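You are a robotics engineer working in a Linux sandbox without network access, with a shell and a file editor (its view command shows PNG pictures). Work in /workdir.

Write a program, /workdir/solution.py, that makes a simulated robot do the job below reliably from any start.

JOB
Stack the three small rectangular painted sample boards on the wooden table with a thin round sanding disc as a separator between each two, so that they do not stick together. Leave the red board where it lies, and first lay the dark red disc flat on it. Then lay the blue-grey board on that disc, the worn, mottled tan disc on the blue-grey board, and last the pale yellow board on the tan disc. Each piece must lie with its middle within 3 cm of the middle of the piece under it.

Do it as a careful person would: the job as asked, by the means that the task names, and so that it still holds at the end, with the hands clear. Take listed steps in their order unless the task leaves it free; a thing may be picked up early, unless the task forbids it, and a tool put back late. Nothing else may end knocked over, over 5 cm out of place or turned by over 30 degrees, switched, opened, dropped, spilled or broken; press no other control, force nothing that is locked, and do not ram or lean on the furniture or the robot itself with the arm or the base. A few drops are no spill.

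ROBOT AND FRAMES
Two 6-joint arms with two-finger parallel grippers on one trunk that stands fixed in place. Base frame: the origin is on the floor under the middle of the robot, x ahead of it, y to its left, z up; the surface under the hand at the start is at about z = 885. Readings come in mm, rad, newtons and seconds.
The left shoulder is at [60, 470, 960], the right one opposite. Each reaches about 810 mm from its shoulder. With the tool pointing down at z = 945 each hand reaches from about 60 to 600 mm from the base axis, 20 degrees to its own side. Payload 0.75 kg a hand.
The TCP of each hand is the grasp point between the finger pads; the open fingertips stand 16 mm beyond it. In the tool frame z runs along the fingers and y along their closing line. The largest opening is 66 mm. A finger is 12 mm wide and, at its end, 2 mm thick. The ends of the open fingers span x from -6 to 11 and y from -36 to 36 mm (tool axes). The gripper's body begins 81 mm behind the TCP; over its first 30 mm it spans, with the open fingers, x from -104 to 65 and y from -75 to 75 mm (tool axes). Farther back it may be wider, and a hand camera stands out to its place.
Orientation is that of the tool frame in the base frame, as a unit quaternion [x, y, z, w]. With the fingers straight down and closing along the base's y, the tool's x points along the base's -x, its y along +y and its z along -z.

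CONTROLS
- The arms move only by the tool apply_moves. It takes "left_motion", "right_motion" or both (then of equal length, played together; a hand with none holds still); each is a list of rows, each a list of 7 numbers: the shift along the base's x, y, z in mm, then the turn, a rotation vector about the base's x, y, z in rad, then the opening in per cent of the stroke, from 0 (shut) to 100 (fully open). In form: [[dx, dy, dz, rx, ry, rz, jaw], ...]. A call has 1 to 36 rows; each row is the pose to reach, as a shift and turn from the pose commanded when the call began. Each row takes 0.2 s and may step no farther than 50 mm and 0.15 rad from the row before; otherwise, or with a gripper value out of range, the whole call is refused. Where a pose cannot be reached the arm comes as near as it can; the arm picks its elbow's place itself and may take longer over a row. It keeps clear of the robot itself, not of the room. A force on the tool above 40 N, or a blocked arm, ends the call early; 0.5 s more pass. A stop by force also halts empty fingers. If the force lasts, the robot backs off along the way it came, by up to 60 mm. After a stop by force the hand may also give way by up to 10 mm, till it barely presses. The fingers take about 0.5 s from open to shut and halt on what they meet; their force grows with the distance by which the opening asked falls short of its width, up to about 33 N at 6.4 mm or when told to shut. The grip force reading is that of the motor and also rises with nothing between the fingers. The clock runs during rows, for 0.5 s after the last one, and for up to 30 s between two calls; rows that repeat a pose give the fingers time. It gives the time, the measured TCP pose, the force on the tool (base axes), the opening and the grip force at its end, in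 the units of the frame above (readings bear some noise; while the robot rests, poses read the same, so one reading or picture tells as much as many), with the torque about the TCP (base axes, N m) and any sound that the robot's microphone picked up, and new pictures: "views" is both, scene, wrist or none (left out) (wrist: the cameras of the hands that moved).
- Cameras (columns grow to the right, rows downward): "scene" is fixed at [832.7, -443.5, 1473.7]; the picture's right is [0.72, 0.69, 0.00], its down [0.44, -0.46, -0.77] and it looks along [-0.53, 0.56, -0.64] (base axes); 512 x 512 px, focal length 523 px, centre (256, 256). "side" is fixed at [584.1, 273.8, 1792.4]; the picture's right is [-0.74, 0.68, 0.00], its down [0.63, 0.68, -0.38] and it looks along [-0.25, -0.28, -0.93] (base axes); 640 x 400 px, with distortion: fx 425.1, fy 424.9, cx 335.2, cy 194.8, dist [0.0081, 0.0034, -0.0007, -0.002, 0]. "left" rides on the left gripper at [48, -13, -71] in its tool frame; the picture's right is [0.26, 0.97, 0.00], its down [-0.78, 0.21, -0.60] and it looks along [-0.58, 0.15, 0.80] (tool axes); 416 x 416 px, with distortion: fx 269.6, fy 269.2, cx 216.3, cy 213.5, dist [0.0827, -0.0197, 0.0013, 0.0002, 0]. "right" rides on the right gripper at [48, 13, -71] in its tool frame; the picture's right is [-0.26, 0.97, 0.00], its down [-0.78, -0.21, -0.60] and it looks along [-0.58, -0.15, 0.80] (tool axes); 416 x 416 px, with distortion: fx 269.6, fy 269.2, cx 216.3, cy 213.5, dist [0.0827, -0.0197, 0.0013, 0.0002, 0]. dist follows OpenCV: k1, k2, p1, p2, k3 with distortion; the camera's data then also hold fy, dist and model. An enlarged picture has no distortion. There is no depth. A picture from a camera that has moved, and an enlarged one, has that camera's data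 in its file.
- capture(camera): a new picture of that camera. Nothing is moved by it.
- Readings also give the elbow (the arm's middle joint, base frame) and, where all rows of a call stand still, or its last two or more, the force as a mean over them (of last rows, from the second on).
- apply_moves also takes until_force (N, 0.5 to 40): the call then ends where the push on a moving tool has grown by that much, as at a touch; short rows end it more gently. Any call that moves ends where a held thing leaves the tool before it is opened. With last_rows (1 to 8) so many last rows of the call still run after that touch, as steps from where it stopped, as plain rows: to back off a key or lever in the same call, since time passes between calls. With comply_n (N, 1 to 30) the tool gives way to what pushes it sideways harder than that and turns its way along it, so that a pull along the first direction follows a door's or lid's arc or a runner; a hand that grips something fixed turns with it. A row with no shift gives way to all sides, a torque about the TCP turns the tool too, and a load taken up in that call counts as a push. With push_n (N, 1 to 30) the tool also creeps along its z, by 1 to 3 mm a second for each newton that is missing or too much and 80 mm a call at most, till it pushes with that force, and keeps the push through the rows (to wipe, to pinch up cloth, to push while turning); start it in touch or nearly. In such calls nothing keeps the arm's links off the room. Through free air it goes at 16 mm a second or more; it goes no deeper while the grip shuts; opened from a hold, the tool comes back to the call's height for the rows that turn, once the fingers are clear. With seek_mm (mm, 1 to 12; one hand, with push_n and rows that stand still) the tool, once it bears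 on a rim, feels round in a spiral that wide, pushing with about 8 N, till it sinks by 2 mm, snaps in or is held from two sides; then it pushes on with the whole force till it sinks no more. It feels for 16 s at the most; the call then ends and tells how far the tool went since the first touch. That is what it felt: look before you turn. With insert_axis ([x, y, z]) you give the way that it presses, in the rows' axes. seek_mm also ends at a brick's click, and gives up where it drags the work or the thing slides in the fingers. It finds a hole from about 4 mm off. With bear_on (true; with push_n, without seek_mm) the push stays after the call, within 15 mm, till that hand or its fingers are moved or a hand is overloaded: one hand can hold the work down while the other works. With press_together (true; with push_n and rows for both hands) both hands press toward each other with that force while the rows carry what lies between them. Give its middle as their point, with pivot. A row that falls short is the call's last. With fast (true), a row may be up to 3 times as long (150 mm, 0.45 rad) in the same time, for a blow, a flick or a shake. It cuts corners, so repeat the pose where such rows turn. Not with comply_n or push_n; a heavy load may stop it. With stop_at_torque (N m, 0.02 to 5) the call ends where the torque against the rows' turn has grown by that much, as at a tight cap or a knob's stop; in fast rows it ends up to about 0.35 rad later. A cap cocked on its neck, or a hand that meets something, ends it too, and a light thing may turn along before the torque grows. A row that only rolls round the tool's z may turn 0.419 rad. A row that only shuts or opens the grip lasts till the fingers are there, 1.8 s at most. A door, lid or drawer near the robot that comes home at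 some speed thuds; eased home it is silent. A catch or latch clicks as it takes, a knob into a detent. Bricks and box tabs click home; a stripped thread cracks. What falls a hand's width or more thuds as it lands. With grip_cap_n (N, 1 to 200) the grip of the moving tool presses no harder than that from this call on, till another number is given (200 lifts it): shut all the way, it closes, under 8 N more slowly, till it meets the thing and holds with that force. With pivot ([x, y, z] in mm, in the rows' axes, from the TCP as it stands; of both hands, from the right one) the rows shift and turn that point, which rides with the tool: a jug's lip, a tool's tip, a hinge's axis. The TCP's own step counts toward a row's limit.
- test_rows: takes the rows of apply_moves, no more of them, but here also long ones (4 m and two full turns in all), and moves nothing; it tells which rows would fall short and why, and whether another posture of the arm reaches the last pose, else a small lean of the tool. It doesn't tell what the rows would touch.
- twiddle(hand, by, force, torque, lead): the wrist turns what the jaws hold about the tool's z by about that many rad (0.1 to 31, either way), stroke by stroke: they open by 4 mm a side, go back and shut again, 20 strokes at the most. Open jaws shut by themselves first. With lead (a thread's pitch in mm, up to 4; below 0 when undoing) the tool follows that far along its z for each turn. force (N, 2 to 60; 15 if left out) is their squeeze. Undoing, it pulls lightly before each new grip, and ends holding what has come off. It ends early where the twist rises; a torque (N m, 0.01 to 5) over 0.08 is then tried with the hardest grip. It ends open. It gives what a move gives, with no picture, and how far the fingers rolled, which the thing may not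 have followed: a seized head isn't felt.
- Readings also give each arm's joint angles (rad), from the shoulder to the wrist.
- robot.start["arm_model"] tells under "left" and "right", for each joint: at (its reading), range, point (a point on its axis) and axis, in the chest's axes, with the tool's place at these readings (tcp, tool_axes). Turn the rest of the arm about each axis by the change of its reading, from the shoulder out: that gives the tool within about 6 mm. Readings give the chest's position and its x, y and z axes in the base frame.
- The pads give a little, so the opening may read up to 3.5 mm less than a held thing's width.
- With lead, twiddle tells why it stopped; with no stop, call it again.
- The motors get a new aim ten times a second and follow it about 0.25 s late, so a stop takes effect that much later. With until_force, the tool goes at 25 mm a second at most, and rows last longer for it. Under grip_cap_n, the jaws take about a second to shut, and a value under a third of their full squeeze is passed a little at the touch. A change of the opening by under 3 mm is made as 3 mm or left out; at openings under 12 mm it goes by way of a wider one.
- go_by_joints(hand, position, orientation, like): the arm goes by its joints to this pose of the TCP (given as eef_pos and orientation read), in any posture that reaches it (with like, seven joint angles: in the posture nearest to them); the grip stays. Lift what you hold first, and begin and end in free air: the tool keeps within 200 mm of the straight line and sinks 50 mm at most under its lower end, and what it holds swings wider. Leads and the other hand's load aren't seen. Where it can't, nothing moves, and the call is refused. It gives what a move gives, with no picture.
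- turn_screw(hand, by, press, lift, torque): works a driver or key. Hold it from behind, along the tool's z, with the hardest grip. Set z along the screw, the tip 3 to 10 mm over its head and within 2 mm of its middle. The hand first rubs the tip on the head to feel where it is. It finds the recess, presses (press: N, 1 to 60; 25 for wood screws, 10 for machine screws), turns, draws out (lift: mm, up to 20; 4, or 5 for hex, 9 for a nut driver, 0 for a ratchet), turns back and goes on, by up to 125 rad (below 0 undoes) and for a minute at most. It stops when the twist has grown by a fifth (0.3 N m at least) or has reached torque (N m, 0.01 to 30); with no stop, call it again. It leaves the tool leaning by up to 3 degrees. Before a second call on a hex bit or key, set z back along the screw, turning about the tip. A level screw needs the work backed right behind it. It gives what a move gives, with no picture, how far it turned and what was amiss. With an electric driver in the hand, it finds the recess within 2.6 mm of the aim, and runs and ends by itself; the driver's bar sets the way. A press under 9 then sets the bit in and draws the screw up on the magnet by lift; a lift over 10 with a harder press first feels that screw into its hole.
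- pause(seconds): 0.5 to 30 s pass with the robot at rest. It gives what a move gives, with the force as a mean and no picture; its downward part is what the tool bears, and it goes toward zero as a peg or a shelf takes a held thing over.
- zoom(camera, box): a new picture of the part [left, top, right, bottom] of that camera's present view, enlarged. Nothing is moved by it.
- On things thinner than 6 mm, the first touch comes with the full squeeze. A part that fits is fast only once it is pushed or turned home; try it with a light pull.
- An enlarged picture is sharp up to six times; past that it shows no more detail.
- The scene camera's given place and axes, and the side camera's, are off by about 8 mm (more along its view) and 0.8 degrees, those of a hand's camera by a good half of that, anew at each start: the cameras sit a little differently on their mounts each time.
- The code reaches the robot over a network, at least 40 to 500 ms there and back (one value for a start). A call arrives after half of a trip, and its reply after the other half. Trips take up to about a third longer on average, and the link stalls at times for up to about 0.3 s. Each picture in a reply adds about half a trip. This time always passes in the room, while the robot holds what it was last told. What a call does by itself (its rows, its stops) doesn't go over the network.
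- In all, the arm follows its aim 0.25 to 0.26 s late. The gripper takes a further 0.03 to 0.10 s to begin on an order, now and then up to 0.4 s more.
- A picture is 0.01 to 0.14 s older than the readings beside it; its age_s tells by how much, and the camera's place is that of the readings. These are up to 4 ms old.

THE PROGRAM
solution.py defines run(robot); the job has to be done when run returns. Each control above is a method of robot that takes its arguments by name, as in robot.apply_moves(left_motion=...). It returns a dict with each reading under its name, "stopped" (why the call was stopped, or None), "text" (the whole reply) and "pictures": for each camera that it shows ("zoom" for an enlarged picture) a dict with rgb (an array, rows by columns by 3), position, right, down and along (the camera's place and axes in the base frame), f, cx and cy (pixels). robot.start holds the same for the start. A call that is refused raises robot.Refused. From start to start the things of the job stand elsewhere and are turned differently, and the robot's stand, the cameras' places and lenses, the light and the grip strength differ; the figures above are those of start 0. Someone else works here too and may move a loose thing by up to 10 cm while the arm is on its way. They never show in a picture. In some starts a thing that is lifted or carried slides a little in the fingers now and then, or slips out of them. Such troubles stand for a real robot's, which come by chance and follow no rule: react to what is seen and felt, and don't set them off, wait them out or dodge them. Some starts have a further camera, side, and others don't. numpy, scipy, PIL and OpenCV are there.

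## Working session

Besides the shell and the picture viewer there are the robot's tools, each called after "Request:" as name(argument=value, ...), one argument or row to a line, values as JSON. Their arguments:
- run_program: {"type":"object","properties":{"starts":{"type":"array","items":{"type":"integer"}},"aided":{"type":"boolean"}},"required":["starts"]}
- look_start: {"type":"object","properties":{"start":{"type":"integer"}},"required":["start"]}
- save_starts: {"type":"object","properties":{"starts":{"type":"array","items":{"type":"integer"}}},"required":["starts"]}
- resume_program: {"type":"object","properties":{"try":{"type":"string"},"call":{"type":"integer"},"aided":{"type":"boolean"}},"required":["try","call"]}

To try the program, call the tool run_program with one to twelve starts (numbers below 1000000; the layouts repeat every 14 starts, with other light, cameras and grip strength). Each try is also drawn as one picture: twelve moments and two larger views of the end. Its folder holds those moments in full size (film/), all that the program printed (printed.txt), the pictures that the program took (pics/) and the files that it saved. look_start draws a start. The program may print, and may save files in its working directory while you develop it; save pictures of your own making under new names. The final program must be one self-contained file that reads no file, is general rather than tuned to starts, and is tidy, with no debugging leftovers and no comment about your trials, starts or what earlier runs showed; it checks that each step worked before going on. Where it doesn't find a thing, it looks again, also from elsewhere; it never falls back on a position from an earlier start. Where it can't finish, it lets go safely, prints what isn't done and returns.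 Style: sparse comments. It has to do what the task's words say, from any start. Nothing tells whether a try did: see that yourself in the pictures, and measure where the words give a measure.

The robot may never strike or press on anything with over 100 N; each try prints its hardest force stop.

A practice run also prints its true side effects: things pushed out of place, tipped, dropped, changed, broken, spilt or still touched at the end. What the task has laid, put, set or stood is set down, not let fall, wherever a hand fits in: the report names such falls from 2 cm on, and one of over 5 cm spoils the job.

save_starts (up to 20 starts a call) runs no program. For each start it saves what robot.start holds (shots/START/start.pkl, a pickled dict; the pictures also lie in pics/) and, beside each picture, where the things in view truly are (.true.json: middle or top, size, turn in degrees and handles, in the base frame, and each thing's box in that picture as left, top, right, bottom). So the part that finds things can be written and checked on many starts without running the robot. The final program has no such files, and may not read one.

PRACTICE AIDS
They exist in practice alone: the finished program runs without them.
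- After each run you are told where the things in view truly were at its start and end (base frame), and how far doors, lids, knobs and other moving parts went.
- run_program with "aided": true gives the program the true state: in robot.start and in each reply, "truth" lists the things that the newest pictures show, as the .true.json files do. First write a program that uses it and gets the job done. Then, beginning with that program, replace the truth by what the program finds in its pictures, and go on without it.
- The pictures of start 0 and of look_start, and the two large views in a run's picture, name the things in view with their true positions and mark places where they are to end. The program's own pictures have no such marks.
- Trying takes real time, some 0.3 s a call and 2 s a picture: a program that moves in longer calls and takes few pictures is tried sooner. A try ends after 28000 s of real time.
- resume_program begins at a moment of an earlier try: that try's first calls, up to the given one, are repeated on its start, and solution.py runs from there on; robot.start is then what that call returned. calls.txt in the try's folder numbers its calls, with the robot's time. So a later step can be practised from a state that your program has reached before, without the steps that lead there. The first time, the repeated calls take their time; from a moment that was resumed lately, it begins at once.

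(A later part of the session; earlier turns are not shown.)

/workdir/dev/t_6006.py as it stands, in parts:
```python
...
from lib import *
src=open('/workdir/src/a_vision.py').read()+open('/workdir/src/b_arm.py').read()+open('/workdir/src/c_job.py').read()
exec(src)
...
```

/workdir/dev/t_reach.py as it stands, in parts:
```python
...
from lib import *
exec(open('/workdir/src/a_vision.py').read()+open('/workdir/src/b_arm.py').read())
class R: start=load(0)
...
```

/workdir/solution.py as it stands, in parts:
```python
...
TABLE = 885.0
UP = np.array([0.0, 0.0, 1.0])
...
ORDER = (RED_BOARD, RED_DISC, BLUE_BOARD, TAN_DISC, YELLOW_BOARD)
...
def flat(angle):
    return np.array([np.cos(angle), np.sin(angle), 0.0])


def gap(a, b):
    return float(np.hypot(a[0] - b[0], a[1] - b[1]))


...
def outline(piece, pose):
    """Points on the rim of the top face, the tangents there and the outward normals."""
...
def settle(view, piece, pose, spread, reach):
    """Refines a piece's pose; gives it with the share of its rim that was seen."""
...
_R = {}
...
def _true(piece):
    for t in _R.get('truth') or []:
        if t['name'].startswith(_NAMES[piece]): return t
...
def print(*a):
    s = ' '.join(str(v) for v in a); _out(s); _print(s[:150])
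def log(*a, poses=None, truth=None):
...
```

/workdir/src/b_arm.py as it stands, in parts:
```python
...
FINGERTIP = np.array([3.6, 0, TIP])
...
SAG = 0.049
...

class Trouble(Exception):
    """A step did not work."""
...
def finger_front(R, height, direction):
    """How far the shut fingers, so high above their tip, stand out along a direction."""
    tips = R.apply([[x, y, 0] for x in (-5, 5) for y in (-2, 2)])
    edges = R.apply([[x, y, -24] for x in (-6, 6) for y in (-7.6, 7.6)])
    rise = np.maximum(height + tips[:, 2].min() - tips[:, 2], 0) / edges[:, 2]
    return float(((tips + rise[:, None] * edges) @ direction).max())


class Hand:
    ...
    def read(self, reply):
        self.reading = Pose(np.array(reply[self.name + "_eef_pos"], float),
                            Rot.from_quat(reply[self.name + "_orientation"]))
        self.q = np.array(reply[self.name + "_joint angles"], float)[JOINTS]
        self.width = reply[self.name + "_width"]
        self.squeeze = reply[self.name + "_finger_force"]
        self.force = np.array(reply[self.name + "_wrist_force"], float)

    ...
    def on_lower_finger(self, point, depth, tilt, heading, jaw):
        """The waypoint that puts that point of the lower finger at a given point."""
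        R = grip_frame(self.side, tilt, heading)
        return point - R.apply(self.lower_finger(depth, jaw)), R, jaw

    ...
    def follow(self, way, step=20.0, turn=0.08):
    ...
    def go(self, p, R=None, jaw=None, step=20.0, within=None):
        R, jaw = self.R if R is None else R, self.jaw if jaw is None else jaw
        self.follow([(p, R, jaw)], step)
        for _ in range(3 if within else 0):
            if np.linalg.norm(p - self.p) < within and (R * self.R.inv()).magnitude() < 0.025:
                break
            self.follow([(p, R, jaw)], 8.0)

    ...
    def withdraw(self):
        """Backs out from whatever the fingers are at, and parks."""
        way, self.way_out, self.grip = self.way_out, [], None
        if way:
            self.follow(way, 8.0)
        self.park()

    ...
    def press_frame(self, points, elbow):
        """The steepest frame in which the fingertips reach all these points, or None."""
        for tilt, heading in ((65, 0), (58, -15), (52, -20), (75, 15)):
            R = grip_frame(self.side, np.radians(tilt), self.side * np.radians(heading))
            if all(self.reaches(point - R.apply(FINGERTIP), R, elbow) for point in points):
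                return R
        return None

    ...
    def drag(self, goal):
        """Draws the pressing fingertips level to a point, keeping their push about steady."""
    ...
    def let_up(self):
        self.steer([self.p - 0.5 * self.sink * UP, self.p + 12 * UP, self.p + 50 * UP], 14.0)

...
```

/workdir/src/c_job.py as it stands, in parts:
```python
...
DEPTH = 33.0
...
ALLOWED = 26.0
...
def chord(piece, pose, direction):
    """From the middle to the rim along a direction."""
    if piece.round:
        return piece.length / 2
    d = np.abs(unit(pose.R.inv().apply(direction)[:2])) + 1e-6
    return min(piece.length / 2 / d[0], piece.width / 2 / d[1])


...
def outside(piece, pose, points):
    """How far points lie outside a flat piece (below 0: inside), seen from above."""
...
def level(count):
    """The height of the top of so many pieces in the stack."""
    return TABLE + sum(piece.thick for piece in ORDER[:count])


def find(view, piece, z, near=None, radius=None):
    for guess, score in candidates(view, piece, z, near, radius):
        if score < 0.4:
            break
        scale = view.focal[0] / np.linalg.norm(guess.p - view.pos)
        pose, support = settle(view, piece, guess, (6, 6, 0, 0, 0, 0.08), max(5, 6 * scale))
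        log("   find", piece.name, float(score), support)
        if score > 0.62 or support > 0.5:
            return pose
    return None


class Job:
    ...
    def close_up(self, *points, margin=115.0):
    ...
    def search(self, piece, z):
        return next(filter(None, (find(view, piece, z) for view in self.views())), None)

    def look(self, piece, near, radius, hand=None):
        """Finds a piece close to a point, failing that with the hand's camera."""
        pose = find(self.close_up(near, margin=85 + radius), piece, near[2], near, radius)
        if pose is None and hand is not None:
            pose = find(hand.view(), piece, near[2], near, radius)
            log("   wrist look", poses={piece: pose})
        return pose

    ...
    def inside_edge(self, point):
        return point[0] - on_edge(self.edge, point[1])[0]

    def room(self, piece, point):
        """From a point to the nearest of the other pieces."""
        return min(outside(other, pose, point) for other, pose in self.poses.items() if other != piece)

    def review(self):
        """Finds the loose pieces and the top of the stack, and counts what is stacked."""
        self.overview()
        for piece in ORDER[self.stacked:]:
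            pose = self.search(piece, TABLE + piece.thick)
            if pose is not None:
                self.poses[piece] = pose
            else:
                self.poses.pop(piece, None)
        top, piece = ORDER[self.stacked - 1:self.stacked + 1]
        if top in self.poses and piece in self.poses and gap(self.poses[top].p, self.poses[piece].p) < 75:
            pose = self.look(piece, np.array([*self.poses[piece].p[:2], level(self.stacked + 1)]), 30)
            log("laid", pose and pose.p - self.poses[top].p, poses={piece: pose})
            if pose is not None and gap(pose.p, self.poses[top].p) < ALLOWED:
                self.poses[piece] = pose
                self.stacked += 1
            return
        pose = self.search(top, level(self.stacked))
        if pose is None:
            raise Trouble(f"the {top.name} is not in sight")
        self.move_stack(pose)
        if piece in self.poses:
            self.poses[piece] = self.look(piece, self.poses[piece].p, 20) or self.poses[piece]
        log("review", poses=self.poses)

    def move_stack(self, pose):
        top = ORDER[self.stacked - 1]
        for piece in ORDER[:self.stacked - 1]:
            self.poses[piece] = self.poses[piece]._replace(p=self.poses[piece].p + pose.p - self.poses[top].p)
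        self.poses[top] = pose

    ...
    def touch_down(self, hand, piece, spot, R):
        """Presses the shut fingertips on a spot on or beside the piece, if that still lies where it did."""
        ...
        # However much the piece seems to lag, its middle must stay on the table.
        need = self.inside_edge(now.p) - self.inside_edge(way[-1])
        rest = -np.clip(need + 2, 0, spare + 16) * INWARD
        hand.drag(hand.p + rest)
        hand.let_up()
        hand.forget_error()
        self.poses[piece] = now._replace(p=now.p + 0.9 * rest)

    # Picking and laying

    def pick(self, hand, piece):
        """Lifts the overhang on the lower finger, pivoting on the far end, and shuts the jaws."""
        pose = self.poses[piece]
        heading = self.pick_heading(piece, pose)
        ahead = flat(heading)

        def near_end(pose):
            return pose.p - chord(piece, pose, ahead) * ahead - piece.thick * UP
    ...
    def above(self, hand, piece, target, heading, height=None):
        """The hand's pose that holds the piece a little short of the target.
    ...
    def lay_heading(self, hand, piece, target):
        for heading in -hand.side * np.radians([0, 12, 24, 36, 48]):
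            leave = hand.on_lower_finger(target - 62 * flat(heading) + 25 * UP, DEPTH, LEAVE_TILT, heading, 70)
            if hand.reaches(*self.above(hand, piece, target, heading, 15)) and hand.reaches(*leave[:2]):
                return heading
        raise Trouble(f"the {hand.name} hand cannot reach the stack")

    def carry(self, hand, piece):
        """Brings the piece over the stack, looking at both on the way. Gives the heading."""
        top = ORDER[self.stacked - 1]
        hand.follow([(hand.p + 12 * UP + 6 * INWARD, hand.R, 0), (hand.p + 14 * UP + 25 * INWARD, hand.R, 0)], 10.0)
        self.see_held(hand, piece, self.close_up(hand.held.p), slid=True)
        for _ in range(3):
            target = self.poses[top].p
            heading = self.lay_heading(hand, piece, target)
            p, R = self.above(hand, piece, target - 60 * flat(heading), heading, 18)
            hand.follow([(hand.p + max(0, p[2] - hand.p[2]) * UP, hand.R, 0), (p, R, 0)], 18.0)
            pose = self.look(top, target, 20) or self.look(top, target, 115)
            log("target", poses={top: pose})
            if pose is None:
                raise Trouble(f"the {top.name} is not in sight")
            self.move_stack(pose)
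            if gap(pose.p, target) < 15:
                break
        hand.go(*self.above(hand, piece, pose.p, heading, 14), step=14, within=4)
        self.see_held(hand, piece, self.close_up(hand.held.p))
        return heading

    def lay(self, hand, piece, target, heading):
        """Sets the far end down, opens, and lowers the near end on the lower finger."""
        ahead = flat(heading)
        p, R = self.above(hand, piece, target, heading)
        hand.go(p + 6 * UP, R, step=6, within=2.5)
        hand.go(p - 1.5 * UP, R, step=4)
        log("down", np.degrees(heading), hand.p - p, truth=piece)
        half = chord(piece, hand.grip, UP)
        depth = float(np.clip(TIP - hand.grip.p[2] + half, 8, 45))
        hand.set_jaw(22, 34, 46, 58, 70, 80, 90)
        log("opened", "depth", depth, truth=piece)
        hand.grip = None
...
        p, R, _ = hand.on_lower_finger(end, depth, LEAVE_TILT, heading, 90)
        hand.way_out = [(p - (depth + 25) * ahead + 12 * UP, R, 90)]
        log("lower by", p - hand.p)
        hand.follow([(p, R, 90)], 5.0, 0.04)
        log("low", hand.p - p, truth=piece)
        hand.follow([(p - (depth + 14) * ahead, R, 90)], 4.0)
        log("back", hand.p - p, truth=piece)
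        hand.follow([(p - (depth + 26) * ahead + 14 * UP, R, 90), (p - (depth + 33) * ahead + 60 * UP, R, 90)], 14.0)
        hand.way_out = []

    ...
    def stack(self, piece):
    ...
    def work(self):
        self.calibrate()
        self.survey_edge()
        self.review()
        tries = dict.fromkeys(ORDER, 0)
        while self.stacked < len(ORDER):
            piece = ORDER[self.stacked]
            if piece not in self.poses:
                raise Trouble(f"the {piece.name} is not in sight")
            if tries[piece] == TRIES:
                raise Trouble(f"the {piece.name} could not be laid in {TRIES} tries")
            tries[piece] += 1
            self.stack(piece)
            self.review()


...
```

```bash
cd /workdir; for s in 210013 490004 910011 2002; do echo == $s; grep -E "target|down|opened|low |back|laid|While" runs/026_start$s/log.txt | sed 's/err.*//; s/TRUE//; s/  */ /g' | cut -c1-120; done
```

```text
== 210013
[3 11s] find pale yellow board 0.94 1.00
[8 11s] height pale yellow board 2.28 1.00
[8 11s] find pale yellow board 0.94 1.00
[12 11s] find pale yellow board 0.94 1.00
[40 57s] target brick=[425. 104.1 888. ] 
[44 62s] down -0.00 [ 0. 0.2 -0.3] ([411.0, 105.0, 920.0], 14.0, 26)
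[46 66s] opened depth 30.26 ([406.0, 105.0, 905.0], 13.0, 12)
[48 69s] low [-0.8 -0.1 -0.7] ([421.0, 105.0, 901.0], 12.0, 9)
[50 72s] back [-43.9 -1.3 -2. ] ([413.0, 105.0, 892.0], 13.0, 0)
[54 77s] find pale yellow board 0.94 1.00
[55 77s] laid [-8.1 0.2 2. ] new=[416.8 104.3 892. ] 
[84 121s] target new=[416.8 104.3 892. ] 
[88 126s] down -0.00 [0.2 0.1 0. ] ([405.0, 105.0, 924.0], 92.0, 26)
[90 130s] opened depth 30.88 ([400.0, 105.0, 910.0], 93.0, 13)
[92 132s] low [-0.6 0. 3.4] ([415.0, 105.0, 909.0], 91.0, 12)
[94 136s] back [-43.8 0.8 -4.6] ([421.0, 105.0, 896.0], 91.0, 0)
[98 141s] find pale yellow board 0.95 1.00
[99 141s] laid [9.6 0.5 6. ] slate=[426.4 104.8 896. ] 
[128 183s] target slate=[426.4 104.7 896. ] 
[133 189s] down 12.00 [ 2.3 -2. -0.7] ([415.0, 102.0, 928.0], 104.0, 26)
[135 192s] opened depth 28.79 ([411.0, 101.0, 913.0], 104.0, 12)
[137 195s] low [-2.3 -0.9 -0.3] ([422.0, 104.0, 910.0], 104.0, 9)
[139 198s] back [-40.8 -7. 0.3] ([416.0, 103.0, 900.0], 103.0, 0)
[143 206s] find pale yellow board 0.95 1.00
[144 206s] laid [-5.2 -2.5 2. ] used=[421.2 102.1 900. ] 
[146 213s] find pale yellow board 0.94 0.80
[156 224s] find pale yellow board 0.88 0.79
[160 232s] find pale yellow board 0.94 1.00
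[161 232s] find pale yellow board 0.94 0.80
[163 238s] find pale yellow board 0.89 0.79
[176 254s] find pale yellow board 0.75 0.58
[180 261s] find pale yellow board 0.94 0.62
[192 277s] target used=[421.2 102.1 900. ] 
[196 282s] down 12.00 [ 0.2 -0.7 -0.7] ([409.0, 101.0, 931.0], 102.0, 26)
[198 286s] opened depth 26.18 ([404.0, 100.0, 917.0], 102.0, 12)
[200 289s] low [-4. -2.2 -0.3] ([416.0, 102.0, 914.0], 102.0, 9)
[202 292s] back [-38. -6.1 0.4] ([413.0, 102.0, 904.0], 100.0, 0)
[206 300s] find pale yellow board 0.86 0.70
[207 300s] find pale yellow board 0.92 0.80
[207 300s] laid [-3.2 -0.1 6. ] straw=[418.1 102.1 904. ] 
== 490004
[3 10s] find pale yellow board 0.94 0.99
[8 10s] height pale yellow board 6.89 1.00
[8 10s] find pale yellow board 0.94 1.00
[12 10s] find pale yellow board 0.94 1.00
[40 60s] target brick=[411.4 48.6 888. ] 
[44 66s] down -0.00 [ 0.9 0.2 -0.1] ([407.0, 48.0, 921.0], 88.0, 28)
[46 69s] opened depth 32.29 ([405.0, 48.0, 905.0], 89.0, 14)
[48 72s] low [-1.9 1.6 -2.3] ([417.0, 50.0, 900.0], 89.0, 12)
[50 76s] back [-44.9 -1.5 2.7] ([417.0, 50.0, 892.0], 90.0, 0)
[54 82s] find pale yellow board 0.94 1.00
[55 82s] laid [4.2 2. 2. ] new=[415.6 50.6 892. ] 
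[85 130s] target new=[415.1 50.7 892. ] 
[89 136s] down -0.00 [-0.3 0.1 0.4] ([410.0, 50.0, 925.0], 90.0, 28)
[91 139s] opened depth 31.77 ([406.0, 50.0, 911.0], 90.0, 14)
[93 142s] low [-0.1 2.4 -0.9] ([427.0, 51.0, 901.0], 89.0, 11)
[95 146s] back [-46.3 -3. 2.2] ([429.0, 50.0, 896.0], 89.0, 0)
[99 151s] find pale yellow board 0.94 1.00
[100 151s] laid [12.7 1.2 6. ] slate=[427.8 51.8 896. ] 
[127 195s] target slate=[427.7 51.9 896. ] 
[131 200s] down 0.00 [ 0.4 0.9 -0.7] ([423.0, 50.0, 929.0], 89.0, 28)
[133 205s] opened depth 33.44 ([422.0, 50.0, 913.0], 89.0, 12)
[135 208s] low [-1.8 0.1 1.5] ([435.0, 48.0, 911.0], 90.0, 11)
[137 211s] back [-47.5 0.7 0.6] ([433.0, 49.0, 900.0], 89.0, 0)
[141 219s] find pale yellow board 0.94 1.00
[142 219s] laid [ 4.6 -1.2 2. ] used=[432.4 50.7 900. ] 
[144 226s] find pale yellow board 0.91 0.91
[157 244s] find pale yellow board 0.77 0.75
[161 252s] find pale yellow board 0.93 0.80
[172 269s] target used=[432.3 50.7 900. ] 
[176 275s] down 0.00 [-1.1 -0. 0.1] ([427.0, 50.0, 933.0], 89.0, 28)
[178 279s] opened depth 30.09 ([429.0, 50.0, 918.0], 88.0, 14)
[180 282s] low [-0. -1.2 0.7] ([450.0, 48.0, 911.0], 91.0, 10)
[182 286s] back [-44. 1.3 1. ] ([462.0, 46.0, 903.0], 90.0, 0)
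[186 294s] find pale yellow board 0.93 0.80
[187 294s] find pale yellow board 0.95 0.99
[187 294s] laid [29. -2.5 6. ] straw=[461.2 48.2 904. ] 
[189 301s] find pale yellow board 0.82 0.52
[200 318s] find pale yellow board 0.78 0.74
[204 325s] find pale yellow board 0.91 0.99
[205 325s] find pale yellow board 0.91 0.79
[207 329s] find pale yellow board 0.86 0.76
[215 338s] find pale yellow board 0.74 0.73
[219 345s] find pale yellow board 0.91 0.80
[230 361s] target used=[436.2 86.5 900. ] 
[234 366s] down -0.00 [-2.4 0. -1.5] ([430.0, 85.0, 934.0], 83.0, 29)
[236 370s] opened depth 24.00 ([428.0, 86.0, 919.0], 84.0, 16)
[238 372s] low [-0.2 1. -1.4] ([448.0, 89.0, 911.0], 85.0, 9)
[240 376s] back [-36.8 -1.4 3. ] ([462.0, 91.0, 903.0], 89.0, 1)
[244 381s] find pale yellow board 0.93 0.84
[245 381s] find pale yellow board 0.96 1.00
[245 381s] laid [24.4 6.9 6. ] straw=[460.6 93.4 904. ] 
== 910011
[3 10s] find pale yellow board 0.94 1.00
[8 10s] height pale yellow board 1.46 1.00
[8 10s] find pale yellow board 0.94 1.00
[12 10s] find pale yellow board 0.94 1.00
[40 50s] target brick=[430. -64.3 888. ] 
[44 54s] down -0.00 [ 0.2 0.5 -0.5] ([425.0, -58.0, 922.0], 78.0, 28)
[46 56s] opened depth 34.14 ([420.0, -58.0, 904.0], 76.0, 11)
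[48 58s] low [-1.4 0.4 1.8] ([433.0, -58.0, 905.0], 77.0, 14)
[50 61s] back [-46.7 -1.6 0.5] ([434.0, -58.0, 892.0], 76.0, 0)
[54 68s] find pale yellow board 0.94 1.00
[55 68s] laid [2.6 1.2 2. ] new=[432.6 -63.1 892. ] 
[73 94s] find pale yellow board 0.94 1.00
[100 127s] target new=[432.6 -63.2 892. ] 
[106 132s] down -0.00 [ 0.6 -0.1 2.7] ([427.0, -59.0, 925.0], 90.0, 29)
[108 134s] opened depth 28.28 ([423.0, -58.0, 910.0], 89.0, 13)
[110 137s] low [-0.5 -0.7 4.5] ([445.0, -59.0, 905.0], 89.0, 9)
[112 140s] back [-41.4 -0.1 1. ] ([449.0, -59.0, 896.0], 89.0, 0)
[116 148s] find pale yellow board 0.94 1.00
[117 148s] laid [15.3 -0.9 6. ] slate=[447.9 -64.1 896. ] 
[145 181s] target slate=[447.8 -64. 896. ] 
[149 185s] down 0.00 [-0. -0.9 -1.6] ([443.0, -58.0, 929.0], 91.0, 28)
[151 188s] opened depth 32.83 ([439.0, -59.0, 914.0], 92.0, 13)
[153 190s] low [-0.6 1.8 2.3] ([456.0, -58.0, 914.0], 92.0, 14)
[155 193s] back [-46.7 0.3 -1.3] ([454.0, -60.0, 900.0], 93.0, 0)
[159 198s] find pale yellow board 0.94 1.00
[160 198s] laid [ 6.1 -1. 2. ] used=[453.9 -65. 900. ] 
[162 204s] find pale yellow board 0.91 0.75
[177 220s] find pale yellow board 0.83 0.76
[181 226s] find pale yellow board 0.93 1.00
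[182 226s] find pale yellow board 0.94 0.58
[184 229s] find pale yellow board 0.92 0.57
[193 236s] find pale yellow board 0.78 0.73
[197 242s] find pale yellow board 0.93 0.74
[208 255s] target used=[453.8 -65. 900. ] 
[212 259s] down 0.00 [-0.7 0.8 -0.5] ([456.0, -58.0, 931.0], 90.0, 27)
[214 261s] opened depth 30.07 ([451.0, -59.0, 916.0], 90.0, 12)
[216 264s] low [0.8 0.4 1.4] ([471.0, -61.0, 913.0], 91.0, 11)
[218 266s] back [-43.5 -0.4 0.2] ([477.0, -62.0, 904.0], 92.0, 0)
[222 272s] find pale yellow board 0.94 0.90
[223 272s] find pale yellow board 0.94 0.90
[223 272s] laid [22.8 -2.4 6. ] straw=[476.6 -67.4 904. ] 
== 2002
[3 10s] find pale yellow board 0.94 1.00
[8 10s] height pale yellow board 2.86 1.00
[8 10s] find pale yellow board 0.94 1.00
[12 10s] find pale yellow board 0.94 1.00
[42 63s] target brick=[453.9 50.3 888. ] 
[47 70s] down -0.00 [0.2 0.8 0.6] ([440.0, 46.0, 920.0], 125.0, 27)
[49 73s] opened depth 32.65 ([436.0, 47.0, 903.0], 127.0, 10)
[51 76s] low [-1.7 2. 1. ] ([445.0, 43.0, 906.0], 130.0, 13)
[53 80s] back [-44.7 -2.4 2.7] ([443.0, 41.0, 892.0], 133.0, 0)
[57 86s] find pale yellow board 0.94 1.00
[58 86s] laid [-6. -3.9 2. ] new=[447.9 46.4 892. ] 
[89 138s] target new=[448. 46.5 892. ] 
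[93 143s] down -0.00 [-1. -1.2 1.4] ([433.0, 39.0, 923.0], 90.0, 27)
[95 146s] opened depth 31.07 ([427.0, 39.0, 909.0], 90.0, 12)
[97 149s] low [1.1 0.7 1. ] ([442.0, 39.0, 909.0], 91.0, 12)
[99 153s] back [-46. -0.3 -0.6] ([442.0, 39.0, 896.0], 90.0, 0)
[103 159s] find pale yellow board 0.94 1.00
[104 159s] laid [-0.6 -2.3 6. ] slate=[447.4 44.1 896. ] 
[130 203s] target slate=[447.5 44.2 896. ] 
[134 208s] down 0.00 [-0.8 -0.5 -0.3] ([433.0, 38.0, 928.0], 90.0, 27)
[136 211s] opened depth 30.49 ([428.0, 38.0, 911.0], 90.0, 11)
[138 215s] low [ 3. -1.6 2.8] ([443.0, 40.0, 912.0], 89.0, 12)
[140 218s] back [-44.7 1.5 2.8] ([442.0, 42.0, 900.0], 87.0, 0)
[144 226s] find pale yellow board 0.94 1.00
[145 226s] laid [0.7 2.7 2. ] used=[448.3 47. 900. ] 
[147 232s] find pale yellow board 0.88 0.74
[159 250s] find pale yellow board 0.74 0.66
[163 257s] find pale yellow board 0.90 0.67
[175 275s] target used=[448.4 47. 900. ] 
[180 282s] down 0.00 [ 1.1 -1.2 0.3] ([436.0, 39.0, 932.0], 90.0, 27)
[182 284s] opened depth 31.87 ([432.0, 39.0, 915.0], 91.0, 10)
[184 287s] low [-2.7 0.2 1.6] ([438.0, 42.0, 916.0], 88.0, 12)
[186 291s] back [-45. 0.7 4.7] ([442.0, 42.0, 904.0], 88.0, 0)
[190 299s] find pale yellow board 0.92 0.72
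[191 299s] find pale yellow board 0.93 0.90
[191 299s] laid [-0.5 0.6 6. ] straw=[447.9 47.6 904. ] 
```

```bash
cd /workdir
grep -h " held " runs/017_*/log.txt runs/021_*/log.txt runs/026_*/log.txt | python3 -c "
import sys,re,numpy as np
X=np.array([[float(v) for v in re.findall(r'-?\d+\.?\d*',l.split('held')[1])[:7]] for l in sys.stdin])
print(len(X)); print(np.percentile(np.abs(X),[50,90,99,100],axis=0).round(1)); print(np.sort(X[:,6])[:8])"
python3 - <<'EOF'
b=open('/workdir/src/b_arm.py').read()
b=b.replace("PRESS_TILT, GRIP_TILT, LEAVE_TILT = np.radians([65, 28, 46])","PRESS_TILT, GRIP_TILT = np.radians([65, 28])")
open('/workdir/src/b_arm.py','w').write(b)
c=open('/workdir/src/c_job.py').read()
c=c.replace('''def find(view, piece''','''def leave_tilt(piece):
    """A disc clings to a flat finger, and a board shoots off a steep one."""
    return np.radians(46 if piece.round else 32)


def find(view, piece''')
c=c.replace("leave = hand.on_lower_finger(target - 62 * flat(heading) + 25 * UP, DEPTH, LEAVE_TILT, heading, 70)","leave = hand.on_lower_finger(target - 62 * flat(heading) + 28 * UP, DEPTH, leave_tilt(piece), heading, 90)")
c=c.replace('''        end = target - half * ahead + (8 + depth * np.sin(LEAVE_TILT)) * UP
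        p, R, _ = hand.on_lower_finger(end, depth, LEAVE_TILT, heading, 90)
''','''        end = target - (half + 2) * ahead + (8 + depth * np.sin(leave_tilt(piece))) * UP
        p, R, _ = hand.on_lower_finger(end, depth, leave_tilt(piece), heading, 90)
''')
i=c.index("        for _ in range(3):\n            target = self.poses[top].p"); j=c.index("        hand.go(*self.above(hand, piece, pose.p, heading, 14)")
c=c[:i]+'''        for short in (85, 120, 150):
            target = self.poses[top].p
            heading = self.lay_heading(hand, piece, target)
            p, R = self.above(hand, piece, target - short * flat(heading), heading, 18)
            hand.follow([(hand.p + max(0, p[2] - hand.p[2]) * UP, hand.R, 0), (p, R, 0)], 18.0)
            pose = self.look(top, target, 20) or self.look(top, target, 115)
            log("target", poses={top: pose})
            if pose is not None:
                self.move_stack(pose)
                if gap(pose.p, target) < 15:
                    break
        else:
            raise Trouble(f"the {top.name} is not seen where it lay")
'''+c[j:]

# review and shove
i=c.index("        top, piece = ORDER[self.stacked - 1:self.stacked + 1]"); j=c.index("        pose = self.search(top, level(self.stacked))")
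c=c[:i]+'''        top, piece = ORDER[self.stacked - 1:self.stacked + 1]
        if top in self.poses and piece in self.poses and self.overlap(piece, self.poses[piece]) > 0:
            seen = self.poses[piece]
            pose = self.look(piece, np.array([*seen.p[:2], level(self.stacked + 1)]), 30)
            log("laid", pose and pose.p - self.poses[top].p, poses={piece: pose})
            if pose is not None and gap(pose.p, self.poses[top].p) < ALLOWED:
                self.poses[piece] = pose
                self.stacked += 1
                return
            if pose is None or gap(pose.p, self.poses[top].p) > 38:
                pose = settle(self.close_up(seen.p), piece, seen, (12, 12, 8, 0.12, 0.12, 0.08), 16)[0]
            log("off", pose.p - self.poses[top].p, self.overlap(piece, pose), poses={piece: pose})
            if self.overlap(piece, pose) > 2:
                self.poses[piece] = pose
                return
'''+c[j:]
c=c.replace('''    def review(self):''','''    def overlap(self, piece, pose):
        """How far a piece reaches over the stack, seen from above."""
        points = np.vstack([outline(piece, pose)[0], pose.p])
        return -min(outside(other, self.poses[other], points).min() for other in ORDER[:self.stacked])

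    def review(self):''')
c=c.replace('''    # Picking and laying
''','''    def shoves(self, piece):
        """Pushes that mend a piece resting askew on the stack, as (cost, spot, direction, length).

        It goes home if it is well on the top piece, and otherwise off to the side.
        """
        pose, top = self.poses[piece], self.poses[ORDER[self.stacked - 1]]
        x = pose.R.apply([1, 0, 0])
        lengths = np.arange(0, 160, 2.0)
        for turn in np.arange(0, 360, 15 if piece.round else 90):
            way = flat(np.arctan2(x[1], x[0]) + np.radians(turn))
            rim = np.array([*pose.p[:2], TABLE]) - chord(piece, pose, way) * way
            free = np.minimum.accumulate([self.room(piece, rim + (length - 12) * way) for length in lengths]) > 11
            for length in lengths[free]:
                end = pose._replace(p=pose.p + length * way)
                if gap(end.p, top.p) < gap(pose.p, top.p) - 5 and gap(pose.p, top.p) < 85:
                    yield gap(end.p, top.p), rim, way, length
                elif self.overlap(piece, end) < -10 and way @ (pose.p - top.p) > -15 and self.inside_edge(end.p) > 30:
                    yield 100 + length, rim, way, length
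                    break

    def shove(self, piece):
        """Pushes a piece by its rim, with the fingertips on the table: pressing on it would drag the stack."""
        for cost, rim, way, length in sorted(self.shoves(piece), key=lambda push: push[0])[:60]:
            spot = rim - 13 * way
            hand = self.hands[0 if spot[1] > 0 else 1]
            R = hand.press_frame([spot, rim + length * way], 0.7)
            if R is not None:
                break
        else:
            raise Trouble(f"the {piece.name} cannot be pushed into place")
        log("shove", cost, rim, way, length)
        try:
            self.touch_down(hand, piece, spot, R)
            front = finger_front(R, level(self.stacked) - TABLE, way)
            hand.drag(rim + (length - front) * way - R.apply(FINGERTIP))
            log("shoved", front, truth=piece)
            hand.drag(hand.p - 12 * way)
            hand.let_up()
        except Trouble as trouble:
            print(f"While at the {piece.name}: {trouble}.")
        finally:
            hand.withdraw()

    # Picking and laying
''')
c=c.replace('''            self.stack(piece)
            self.review()''','''            if self.overlap(piece, self.poses[piece]) > 2:
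                self.shove(piece)
            else:
                self.stack(piece)
            self.review()''')
open('/workdir/src/c_job.py','w').write(c)
EOF
cat > dev/hook_mislay.py <<'EOF'

# dev hook: mis-lay each piece once, by an offset chosen from the start's numbers
_lay = Job.lay
_done = set()
def _bad_lay(self, hand, piece, target, heading):
    if piece not in _done and gap(target, self.poses[ORDER[self.stacked - 1]].p) < 1:
        _done.add(piece)
        rng = np.random.default_rng(int(abs(self.scene_shift[0]) * 1000) % 9973 + len(_done))
        a = rng.choice(ANGLES); r = rng.uniform(*RANGE)
        off = r * flat(np.radians(a)); print('MISLAY', piece.name, off)
        target = target + off
        hand.go(*self.above(hand, piece, target, heading, 14), step=14, within=4)
    _lay(self, hand, piece, target, heading)
Job.lay = _bad_lay
_review = Job.review
def _rev(self):
    _review(self)
    if _R['aided']: print('  TRUE', self.stacked, [(_true(p) or {}).get('centre') for p in ORDER[:self.stacked + 1]])
Job.review = _rev
EOF
dev/build.sh; cat dev/hook_mislay.py >> solution.py; echo "ANGLES=[0,180,180]; RANGE=(32,48); _DEEP=False" >> solution.py; python3 -c "import runpy; runpy.run_path('solution.py')"
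```

```text
231
[[ 2.6  1.5  1.9  0.4  0.4  0.4  0.9]
 [ 5.8  3.8  5.2  1.1  1.4  1.2  0.9]
 [16.6  6.8  7.9  1.9  2.6  1.9  1. ]
 [37.6  7.4 10.4  2.3  6.9  2.3  1. ]]
[0.79 0.8  0.8  0.8  0.81 0.82 0.82 0.83]
```

Request:
run_program(
  starts=[210013,490004,280001,350002],
  aided=true,
)

```text
start 210013: the program ran to its end; ended at 305 s after 228 calls; force stops 11, the hardest at 40 N; side effects: none; picture: runs/027_start210013/film.png
truly, at the start (base frame, mm): new sanding disc middle [369.0, 310.0, 886.0], turned 15.0 degrees; brick sample board middle [420.0, 105.0, 888.0], turned -102.0 degrees; slate sample board middle [526.0, 343.0, 888.0], turned 90.0 degrees; used sanding disc middle [390.0, -20.0, 886.0], turned 90.0 degrees; straw sample board middle [530.0, -7.0, 888.0], turned 90.0 degrees
truly, at the end (base frame, mm): new sanding disc middle [381.0, 108.0, 892.0], turned 12.0 degrees; brick sample board middle [420.0, 105.0, 888.0], turned -102.0 degrees; slate sample board middle [526.0, 343.0, 888.0], turned 90.0 degrees; used sanding disc middle [390.0, -20.0, 886.0], turned 90.0 degrees; straw sample board middle [530.0, -7.0, 888.0], turned 90.0 degrees
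 pose is now
While at the dark red disc: the left hand was stopped: stopped in row 4 (left hand): the force on the tool passed its limit at 40 N (the readings are 
  TRUE 1 [[420.0, 105.0, 888.0], [365.0, 107.0, 892.0]]
STOPPED stopped in row 4 (left hand): the force on the tool passed its limit at 40 N (the readings are from after the stop); the commanded pose is now
While at the dark red disc: the left hand was stopped: stopped in row 4 (left hand): the force on the tool passed its limit at 40 N (the readings are 
  TRUE 1 [[420.0, 105.0, 888.0], [365.0, 107.0, 892.0]]
STOPPED stopped in row 3 (left hand): the force on the tool passed its limit at 40 N (the readings are from after the stop); the commanded pose is now
While at the dark red disc: the left hand was stopped: stopped in row 3 (left hand): the force on the tool passed its limit at 40 N (the readings are 
  TRUE 1 [[420.0, 105.0, 888.0], [365.0, 107.0, 892.0]]
STOPPED stopped in row 3 (left hand): the force on the tool passed its limit at 40 N (the readings are from after the stop); the commanded pose is now
While at the dark red disc: the left hand was stopped: stopped in row 3 (left hand): the force on the tool passed its limit at 40 N (the readings are 
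  TRUE 1 [[420.0, 105.0, 888.0], [365.0, 107.0, 892.0]]
STOPPED stopped in row 4 (left hand): the force on the tool passed its limit at 40 N (the readings are from after the stop); the commanded pose is now
While at the dark red disc: the left hand was stopped: stopped in row 4 (left hand): the force on the tool passed its limit at 40 N (the readings are 
  TRUE 1 [[420.0, 105.0, 888.0], [370.0, 107.0, 892.0]]
STOPPED stopped in row 3 (left hand): the force on the tool passed its limit at 40 N (the readings are from after the stop); the commanded pose is now
While at the dark red disc: the left hand was stopped: stopped in row 3 (left hand): the force on the tool passed its limit at 40 N (the readings are 
  TRUE 1 [[420.0, 105.0, 888.0], [370.0, 107.0, 892.0]]
STOPPED stopped in row 3 (left hand): the force on the tool passed its limit at 40 N (the readings are from after the stop); the commanded pose is now
While at the dark red disc: the left hand was stopped: stopped in row 3 (left hand): the force on the tool passed its limit at 40 N (the readings are 
  TRUE 1 [[420.0, 105.0, 888.0], [381.0, 108.0, 892.0]]
Stopped: the dark red disc could not be laid in 12 tries. Not stacked: dark red disc, blue-grey board, tan disc, pale yellow board.

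start 490004: the program ran to its end; ended at 826 s after 557 calls; force stops 11, the hardest at 40 N; side effects: disc new doesn't lie flat; disc used doesn't lie flat; picture: runs/027_start490004/film.png
truly, at the start (base frame, mm): new sanding disc middle [390.0, 220.0, 886.0], turned 90.0 degrees; brick sample board middle [413.0, 47.0, 888.0], turned 16.0 degrees; slate sample board middle [535.0, 195.0, 888.0], turned 90.0 degrees; used sanding disc middle [390.0, -120.0, 886.0], turned 90.0 degrees; straw sample board middle [562.0, -178.0, 888.0], turned 90.0 degrees
truly, at the end (base frame, mm): new sanding disc middle [409.0, 48.0, 897.0], turned 88.0 degrees; brick sample board middle [413.0, 47.0, 888.0], turned 16.0 degrees; slate sample board middle [390.0, 47.0, 898.0], turned 90.0 degrees; used sanding disc middle [378.0, 47.0, 901.0], turned 95.0 degrees; straw sample board middle [305.0, 49.0, 896.0], turned 92.0 degrees
0, 47.0, 888.0], [410.0, 48.0, 892.0], [391.0, 47.0, 896.0], [379.0, 46.0, 900.0], [562.0, -178.0, 888.0]]
MISLAY pale yellow board [-38.3   0.    0. ]
  TRUE 4 [[413.0, 47.0, 888.0], [409.0, 48.0, 897.0], [390.0, 47.0, 898.0], [378.0, 47.0, 901.0], [305.0, 49.0, 896.0]]
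While at the pale yellow board: the fingertips found nothing to press on.
  TRUE 4 [[413.0, 47.0, 888.0], [409.0, 48.0, 897.0], [390.0, 47.0, 898.0], [378.0, 47.0, 901.0], [305.0, 49.0, 896.0]]
While at the pale yellow board: the fingertips found nothing to press on.
  TRUE 4 [[413.0, 47.0, 888.0], [409.0, 48.0, 897.0], [390.0, 47.0, 898.0], [378.0, 47.0, 901.0], [305.0, 49.0, 896.0]]
While at the pale yellow board: the fingertips found nothing to press on.
  TRUE 4 [[413.0, 47.0, 888.0], [409.0, 48.0, 897.0], [390.0, 47.0, 898.0], [378.0, 47.0, 901.0], [305.0, 49.0, 896.0]]
While at the pale yellow board: the fingertips found nothing to press on.
  TRUE 4 [[413.0, 47.0, 888.0], [409.0, 48.0, 897.0], [390.0, 47.0, 898.0], [378.0, 47.0, 901.0], [305.0, 49.0, 896.0]]
While at the pale yellow board: the fingertips found nothing to press on.
  TRUE 4 [[413.0, 47.0, 888.0], [409.0, 48.0, 897.0], [390.0, 47.0, 898.0], [378.0, 47.0, 901.0], [305.0, 49.0, 896.0]]
While at the pale yellow board: the fingertips found nothing to press on.
  TRUE 4 [[413.0, 47.0, 888.0], [409.0, 48.0, 897.0], [390.0, 47.0, 898.0], [378.0, 47.0, 901.0], [305.0, 49.0, 896.0]]
While at the pale yellow board: the fingertips found nothing to press on.
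  TRUE 4 [[413.0, 47.0, 888.0], [409.0, 48.0, 897.0], [390.0, 47.0, 898.0], [378.0, 47.0, 901.0], [305.0, 49.0, 896.0]]
While at the pale yellow board: the fingertips found nothing to press on.
  TRUE 4 [[413.0, 47.0, 888.0], [409.0, 48.0, 897.0], [390.0, 47.0, 898.0], [378.0, 47.0, 901.0], [305.0, 49.0, 896.0]]
While at the pale yellow board: the fingertips found nothing to press on.
  TRUE 4 [[413.0, 47.0, 888.0], [409.0, 48.0, 897.0], [390.0, 47.0, 898.0], [378.0, 47.0, 901.0], [305.0, 49.0, 896.0]]
While at the pale yellow board: the fingertips found nothing to press on.
  TRUE 4 [[413.0, 47.0, 888.0], [409.0, 48.0, 897.0], [390.0, 47.0, 898.0], [378.0, 47.0, 901.0], [305.0, 49.0, 896.0]]
While at the pale yellow board: the fingertips found nothing to press on.
  TRUE 4 [[413.0, 47.0, 888.0], [409.0, 48.0, 897.0], [390.0, 47.0, 898.0], [378.0, 47.0, 901.0], [305.0, 49.0, 896.0]]
Stopped: the pale yellow board could not be laid in 12 tries. Not stacked: pale yellow board.

start 280001: the program ran to its end; ended at 362 s after 242 calls; force stops 0; side effects: none; picture: runs/027_start280001/film.png
truly, at the start (base frame, mm): new sanding disc middle [425.0, 206.0, 886.0], turned -76.0 degrees; brick sample board middle [489.0, 42.0, 888.0], turned 62.0 degrees; slate sample board middle [625.0, 167.0, 888.0], turned 90.0 degrees; used sanding disc middle [440.0, -120.0, 886.0], turned 90.0 degrees; straw sample board middle [599.0, -175.0, 888.0], turned 90.0 degrees
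truly, at the end (base frame, mm): new sanding disc middle [507.0, 39.0, 892.0], turned -82.0 degrees; brick sample board middle [459.0, 38.0, 888.0], turned 62.0 degrees; slate sample board middle [508.0, 30.0, 896.0], turned 94.0 degrees; used sanding disc middle [536.0, 31.0, 900.0], turned 92.0 degrees; straw sample board middle [484.0, 31.0, 903.0], turned 89.0 degrees
  TRUE 1 [[489.0, 42.0, 888.0], [425.0, 206.0, 886.0]]
MISLAY dark red disc [41.7  0.   0. ]
  TRUE 1 [[489.0, 42.0, 888.0], [538.0, 43.0, 892.0]]
  TRUE 2 [[462.0, 38.0, 888.0], [501.0, 41.0, 892.0], [625.0, 167.0, 888.0]]
While at the blue-grey board: the blue-grey board does not overhang enough.
  TRUE 2 [[462.0, 38.0, 888.0], [501.0, 41.0, 892.0], [335.0, 181.0, 888.0]]
MISLAY blue-grey board [40.4  0.   0. ]
  TRUE 2 [[462.0, 38.0, 888.0], [501.0, 41.0, 895.0], [541.0, 40.0, 895.0]]
  TRUE 3 [[459.0, 38.0, 888.0], [507.0, 40.0, 892.0], [512.0, 30.0, 896.0], [440.0, -120.0, 886.0]]
MISLAY tan disc [38.8  0.   0. ]
While at the tan disc: the right hand cannot reach [517.  35. 940.].
  TRUE 4 [[459.0, 38.0, 888.0], [507.0, 39.0, 892.0], [508.0, 30.0, 896.0], [536.0, 31.0, 900.0], [599.0, -175.0, 888.0]]
While at the pale yellow board: the pale yellow board does not overhang enough.
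  TRUE 4 [[459.0, 38.0, 888.0], [507.0, 39.0, 892.0], [508.0, 30.0, 896.0], [536.0, 31.0, 900.0], [333.0, -189.0, 888.0]]
MISLAY pale yellow board [-46.5   0.    0. ]
  TRUE 4 [[459.0, 38.0, 888.0], [507.0, 39.0, 892.0], [508.0, 30.0, 896.0], [536.0, 31.0, 900.0], [484.0, 31.0, 903.0]]
Stopped: the pale yellow board cannot be pushed into place. Not stacked: pale yellow board.

start 350002: the program ran to its end; ended at 296 s after 236 calls; force stops 9, the hardest at 40 N; side effects: none; picture: runs/027_start350002/film.png
truly, at the start (base frame, mm): new sanding disc middle [392.0, 242.0, 886.0], turned -133.0 degrees; brick sample board middle [426.0, 36.0, 888.0], turned 105.0 degrees; slate sample board middle [572.0, 242.0, 888.0], turned 90.0 degrees; used sanding disc middle [390.0, -120.0, 886.0], turned 90.0 degrees; straw sample board middle [528.0, -91.0, 888.0], turned 90.0 degrees
truly, at the end (base frame, mm): new sanding disc middle [409.0, 29.0, 895.0], turned -134.0 degrees; brick sample board middle [426.0, 36.0, 888.0], turned 105.0 degrees; slate sample board middle [318.0, -6.0, 892.0], turned 71.0 degrees; used sanding disc middle [390.0, -120.0, 886.0], turned 90.0 degrees; straw sample board middle [528.0, -91.0, 888.0], turned 90.0 degrees
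ssed its limit at 40 N (the readings ar
  TRUE 2 [[426.0, 36.0, 888.0], [407.0, 39.0, 895.0], [315.0, 27.0, 893.0]]
STOPPED stopped in row 3 (left hand): the force on the tool passed its limit at 40 N (the readings are from after the stop); the commanded pose is now
While at the blue-grey board: the left hand was stopped: stopped in row 3 (left hand): the force on the tool passed its limit at 40 N (the readings ar
  TRUE 2 [[426.0, 36.0, 888.0], [407.0, 39.0, 895.0], [315.0, 27.0, 893.0]]
STOPPED stopped in row 4 (left hand): the force on the tool passed its limit at 40 N (the readings are from after the stop); the commanded pose is now
While at the blue-grey board: the left hand was stopped: stopped in row 4 (left hand): the force on the tool passed its limit at 40 N (the readings ar
  TRUE 2 [[426.0, 36.0, 888.0], [407.0, 39.0, 895.0], [315.0, 25.0, 893.0]]
STOPPED stopped in row 4 (left hand): the force on the tool passed its limit at 40 N (the readings are from after the stop); the commanded pose is now
While at the blue-grey board: the left hand was stopped: stopped in row 4 (left hand): the force on the tool passed its limit at 40 N (the readings ar
  TRUE 2 [[426.0, 36.0, 888.0], [407.0, 39.0, 895.0], [315.0, 19.0, 893.0]]
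STOPPED stopped in row 4 (left hand): the force on the tool passed its limit at 40 N (the readings are from after the stop); the commanded pose is now
While at the blue-grey board: the left hand was stopped: stopped in row 4 (left hand): the force on the tool passed its limit at 40 N (the readings ar
  TRUE 2 [[426.0, 36.0, 888.0], [408.0, 33.0, 895.0], [316.0, 11.0, 893.0]]
STOPPED stopped in row 4 (left hand): the force on the tool passed its limit at 40 N (the readings are from after the stop); the commanded pose is now
While at the blue-grey board: the left hand was stopped: stopped in row 4 (left hand): the force on the tool passed its limit at 40 N (the readings ar
  TRUE 2 [[426.0, 36.0, 888.0], [409.0, 29.0, 895.0], [317.0, 4.0, 893.0]]
STOPPED stopped in row 3 (left hand): the force on the tool passed its limit at 40 N (the readings are from after the stop); the commanded pose is now
While at the blue-grey board: the left hand was stopped: stopped in row 3 (left hand): the force on the tool passed its limit at 40 N (the readings ar
  TRUE 2 [[426.0, 36.0, 888.0], [409.0, 29.0, 895.0], [318.0, -6.0, 892.0]]
Stopped: the blue-grey board cannot be pushed into place. Not stacked: blue-grey board, tan disc, pale yellow board.
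```

```bash
cd /workdir; grep -H " held \[ *-\?[1-9][0-9]\." runs/017_*/log.txt runs/021_*/log.txt runs/026_*/log.txt | cut -c1-170; echo; grep -A22 -m1 " laid " runs/027_start210013/log.txt | cut -c1-170; echo; grep -A22 -m1 " laid " runs/027_start280001/log.txt | cut -c1-170
```

```text
runs/021_start210013/log.txt:[74 112s] held [15.1 -7.3  1.3] [ 0.6 -4.8 -0.6] (0.94) 1.10 24.00 new=[327.1 125.5 939.5] tilt 23
runs/021_start210013/log.txt:[164 242s] held [19.1 -5.5  1. ] [ 0.9 -6.9 -0.9] (0.94) 1.10 24.10 new=[318.3 109.4 939.6] tilt 21
runs/021_start210013/log.txt:[200 292s] held [17.2 -7.4  7.5] [ 1.1  0.6 -1. ] (0.94) 1.10 24.00 new=[329.8 112.5 943.8] tilt 29
runs/021_start210013/log.txt:[224 333s] held [37.6 -4.1 -3.7] [ 0.9  2.3 -0.9] (0.79) 6.50 23.80 new=[358.  117.2 931.1] tilt 30
runs/026_start210013/log.txt:[190 273s] held [11.5 -0.2  6.6] [0.1 0.6 0.4] (0.94) 5.00 23.80 straw=[ 319.6 -100.4  941.1] tilt 29 err[ 6.6 -1.4  7.1] y90 t29

[55 83s] laid [-59.3   3.3   2. ] new=[365.9 107.5 892. ] err[3.9 0.5 0. ] y12 t0
[56 83s] off [-58.6   2.6   3.3] 42.06 new=[366.6 106.8 893.3] tilt 1 err[ 4.6 -0.2  1.3] y12 t0
  TRUE 1 [[420.0, 105.0, 888.0], [362.0, 107.0, 892.0]]
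[56 83s] shove 2.66 [302.6 106.9 885. ] [ 1. -0.  0.] 58.00
[58 88s]    find dark red disc 0.92 0.73
[58 88s] hover [43.1 21.  84.2] new=[367.4 106.7 893.3] err[ 5.4 -0.3  1.3] y12 t0
[59 88s] wrist [ 7.1 -0.2  4. ] [ 0.3 -0.9 -3.3] (0.86 0.30)
[63 95s] press 6.07 [-0.5 -1.6  6.7]
[64 96s] press 2.37 [-0.2 -2.8  8.2]
[65 97s] press 2.27 [-4.9 -0.8 16.8]
[66 98s] press 2.17 [-7.8  4.2 23. ]
STOPPED stopped in row 4 (left hand): the force on the tool passed its limit at 40 N (the readings are from after the stop); the commanded pose is now the measured one
While at the dark red disc: the left hand was stopped: stopped in row 4 (left hand): the force on the tool passed its limit at 40 N (the readings are from after the stop)
[69 102s]    find dark red disc 0.83 0.75
[69 102s]    find blue-grey board 0.91 0.68
[69 102s]    find tan disc 0.94 0.90
[69 102s]    find pale yellow board 0.94 1.00
[70 102s]    find dark red disc 0.92 0.67
[70 102s] laid [-58.6   3.2   2. ] new=[366.6 107.5 892. ] err[3.6 0.5 0. ] y11 t0
[71 102s] off [-58.2   2.7   3.1] 42.25 new=[367.  106.9 893.1] tilt 1 err[ 4.  -0.1  1.1] y11 t0
  TRUE 1 [[420.0, 105.0, 888.0], [363.0, 107.0, 892.0]]
[71 102s] shove 2.70 [303. 107. 885.] [ 1. -0.  0.] 58.00
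[73 108s]    find dark red disc 0.92 0.73

[51 74s] laid [49.3  1.3  2. ] new=[536.5  45.1 892. ] err[-1.5  2.1  0. ] y-79 t0
[52 74s] off [48.7  2.   0.8] 40.92 new=[535.9  45.8 890.8] tilt 1 err[-2.1  2.8 -1.2] y-79 t0
  TRUE 1 [[489.0, 42.0, 888.0], [538.0, 43.0, 892.0]]
[52 74s] shove 8.93 [599.9  45.7 885. ] [-1.  0.  0.] 40.00
[54 80s]    find dark red disc 0.84 0.83
[54 80s] hover [-118.2   37.3   74.1] new=[536.1  45.6 890.8] err[-1.9  2.6 -1.2] y-79 t0
[55 80s] wrist [ -6.2 -12.3   5.6] [ 2.5 -2.7 -1.4] (0.85 0.00)
[59 88s] press 5.30 [ 4.3 -3.4  6. ]
[60 89s] press 2.30 [ 4.3 -4.4  9. ]
[61 90s] press 2.30 [10.8 -9.4 13.2]
[62 90s] press 2.10 [10.  -9.9 14.7]
[63 93s] drag [560.8  44.9 899.7] strain [ -2.1   0.7 -12. ] [ 18.3 -16.6   1.1]
[63 93s] shoved 12.28
[64 94s] drag [571.4  37.8 899.5] strain [  4.4   7.1 -14.6] [-21.8  15.9   8.9]
[67 102s]    find dark red disc 0.82 0.90
[67 102s]    find blue-grey board 0.93 0.89
[67 102s]    find tan disc 0.97 0.97
[67 102s]    find pale yellow board 0.94 1.00
[68 102s]    find dark red disc 0.84 0.86
[68 102s] laid [11.9 -0.9  2. ] new=[499.2  42.8 892. ] err[-1.8  1.8  0. ] y-81 t0
  TRUE 2 [[462.0, 38.0, 888.0], [501.0, 41.0, 892.0], [625.0, 167.0, 888.0]]
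[68 102s] stroke [14.  0.  0.] ([316.9 195.  891. ])
[70 110s]    find blue-grey board 0.90 0.74
```

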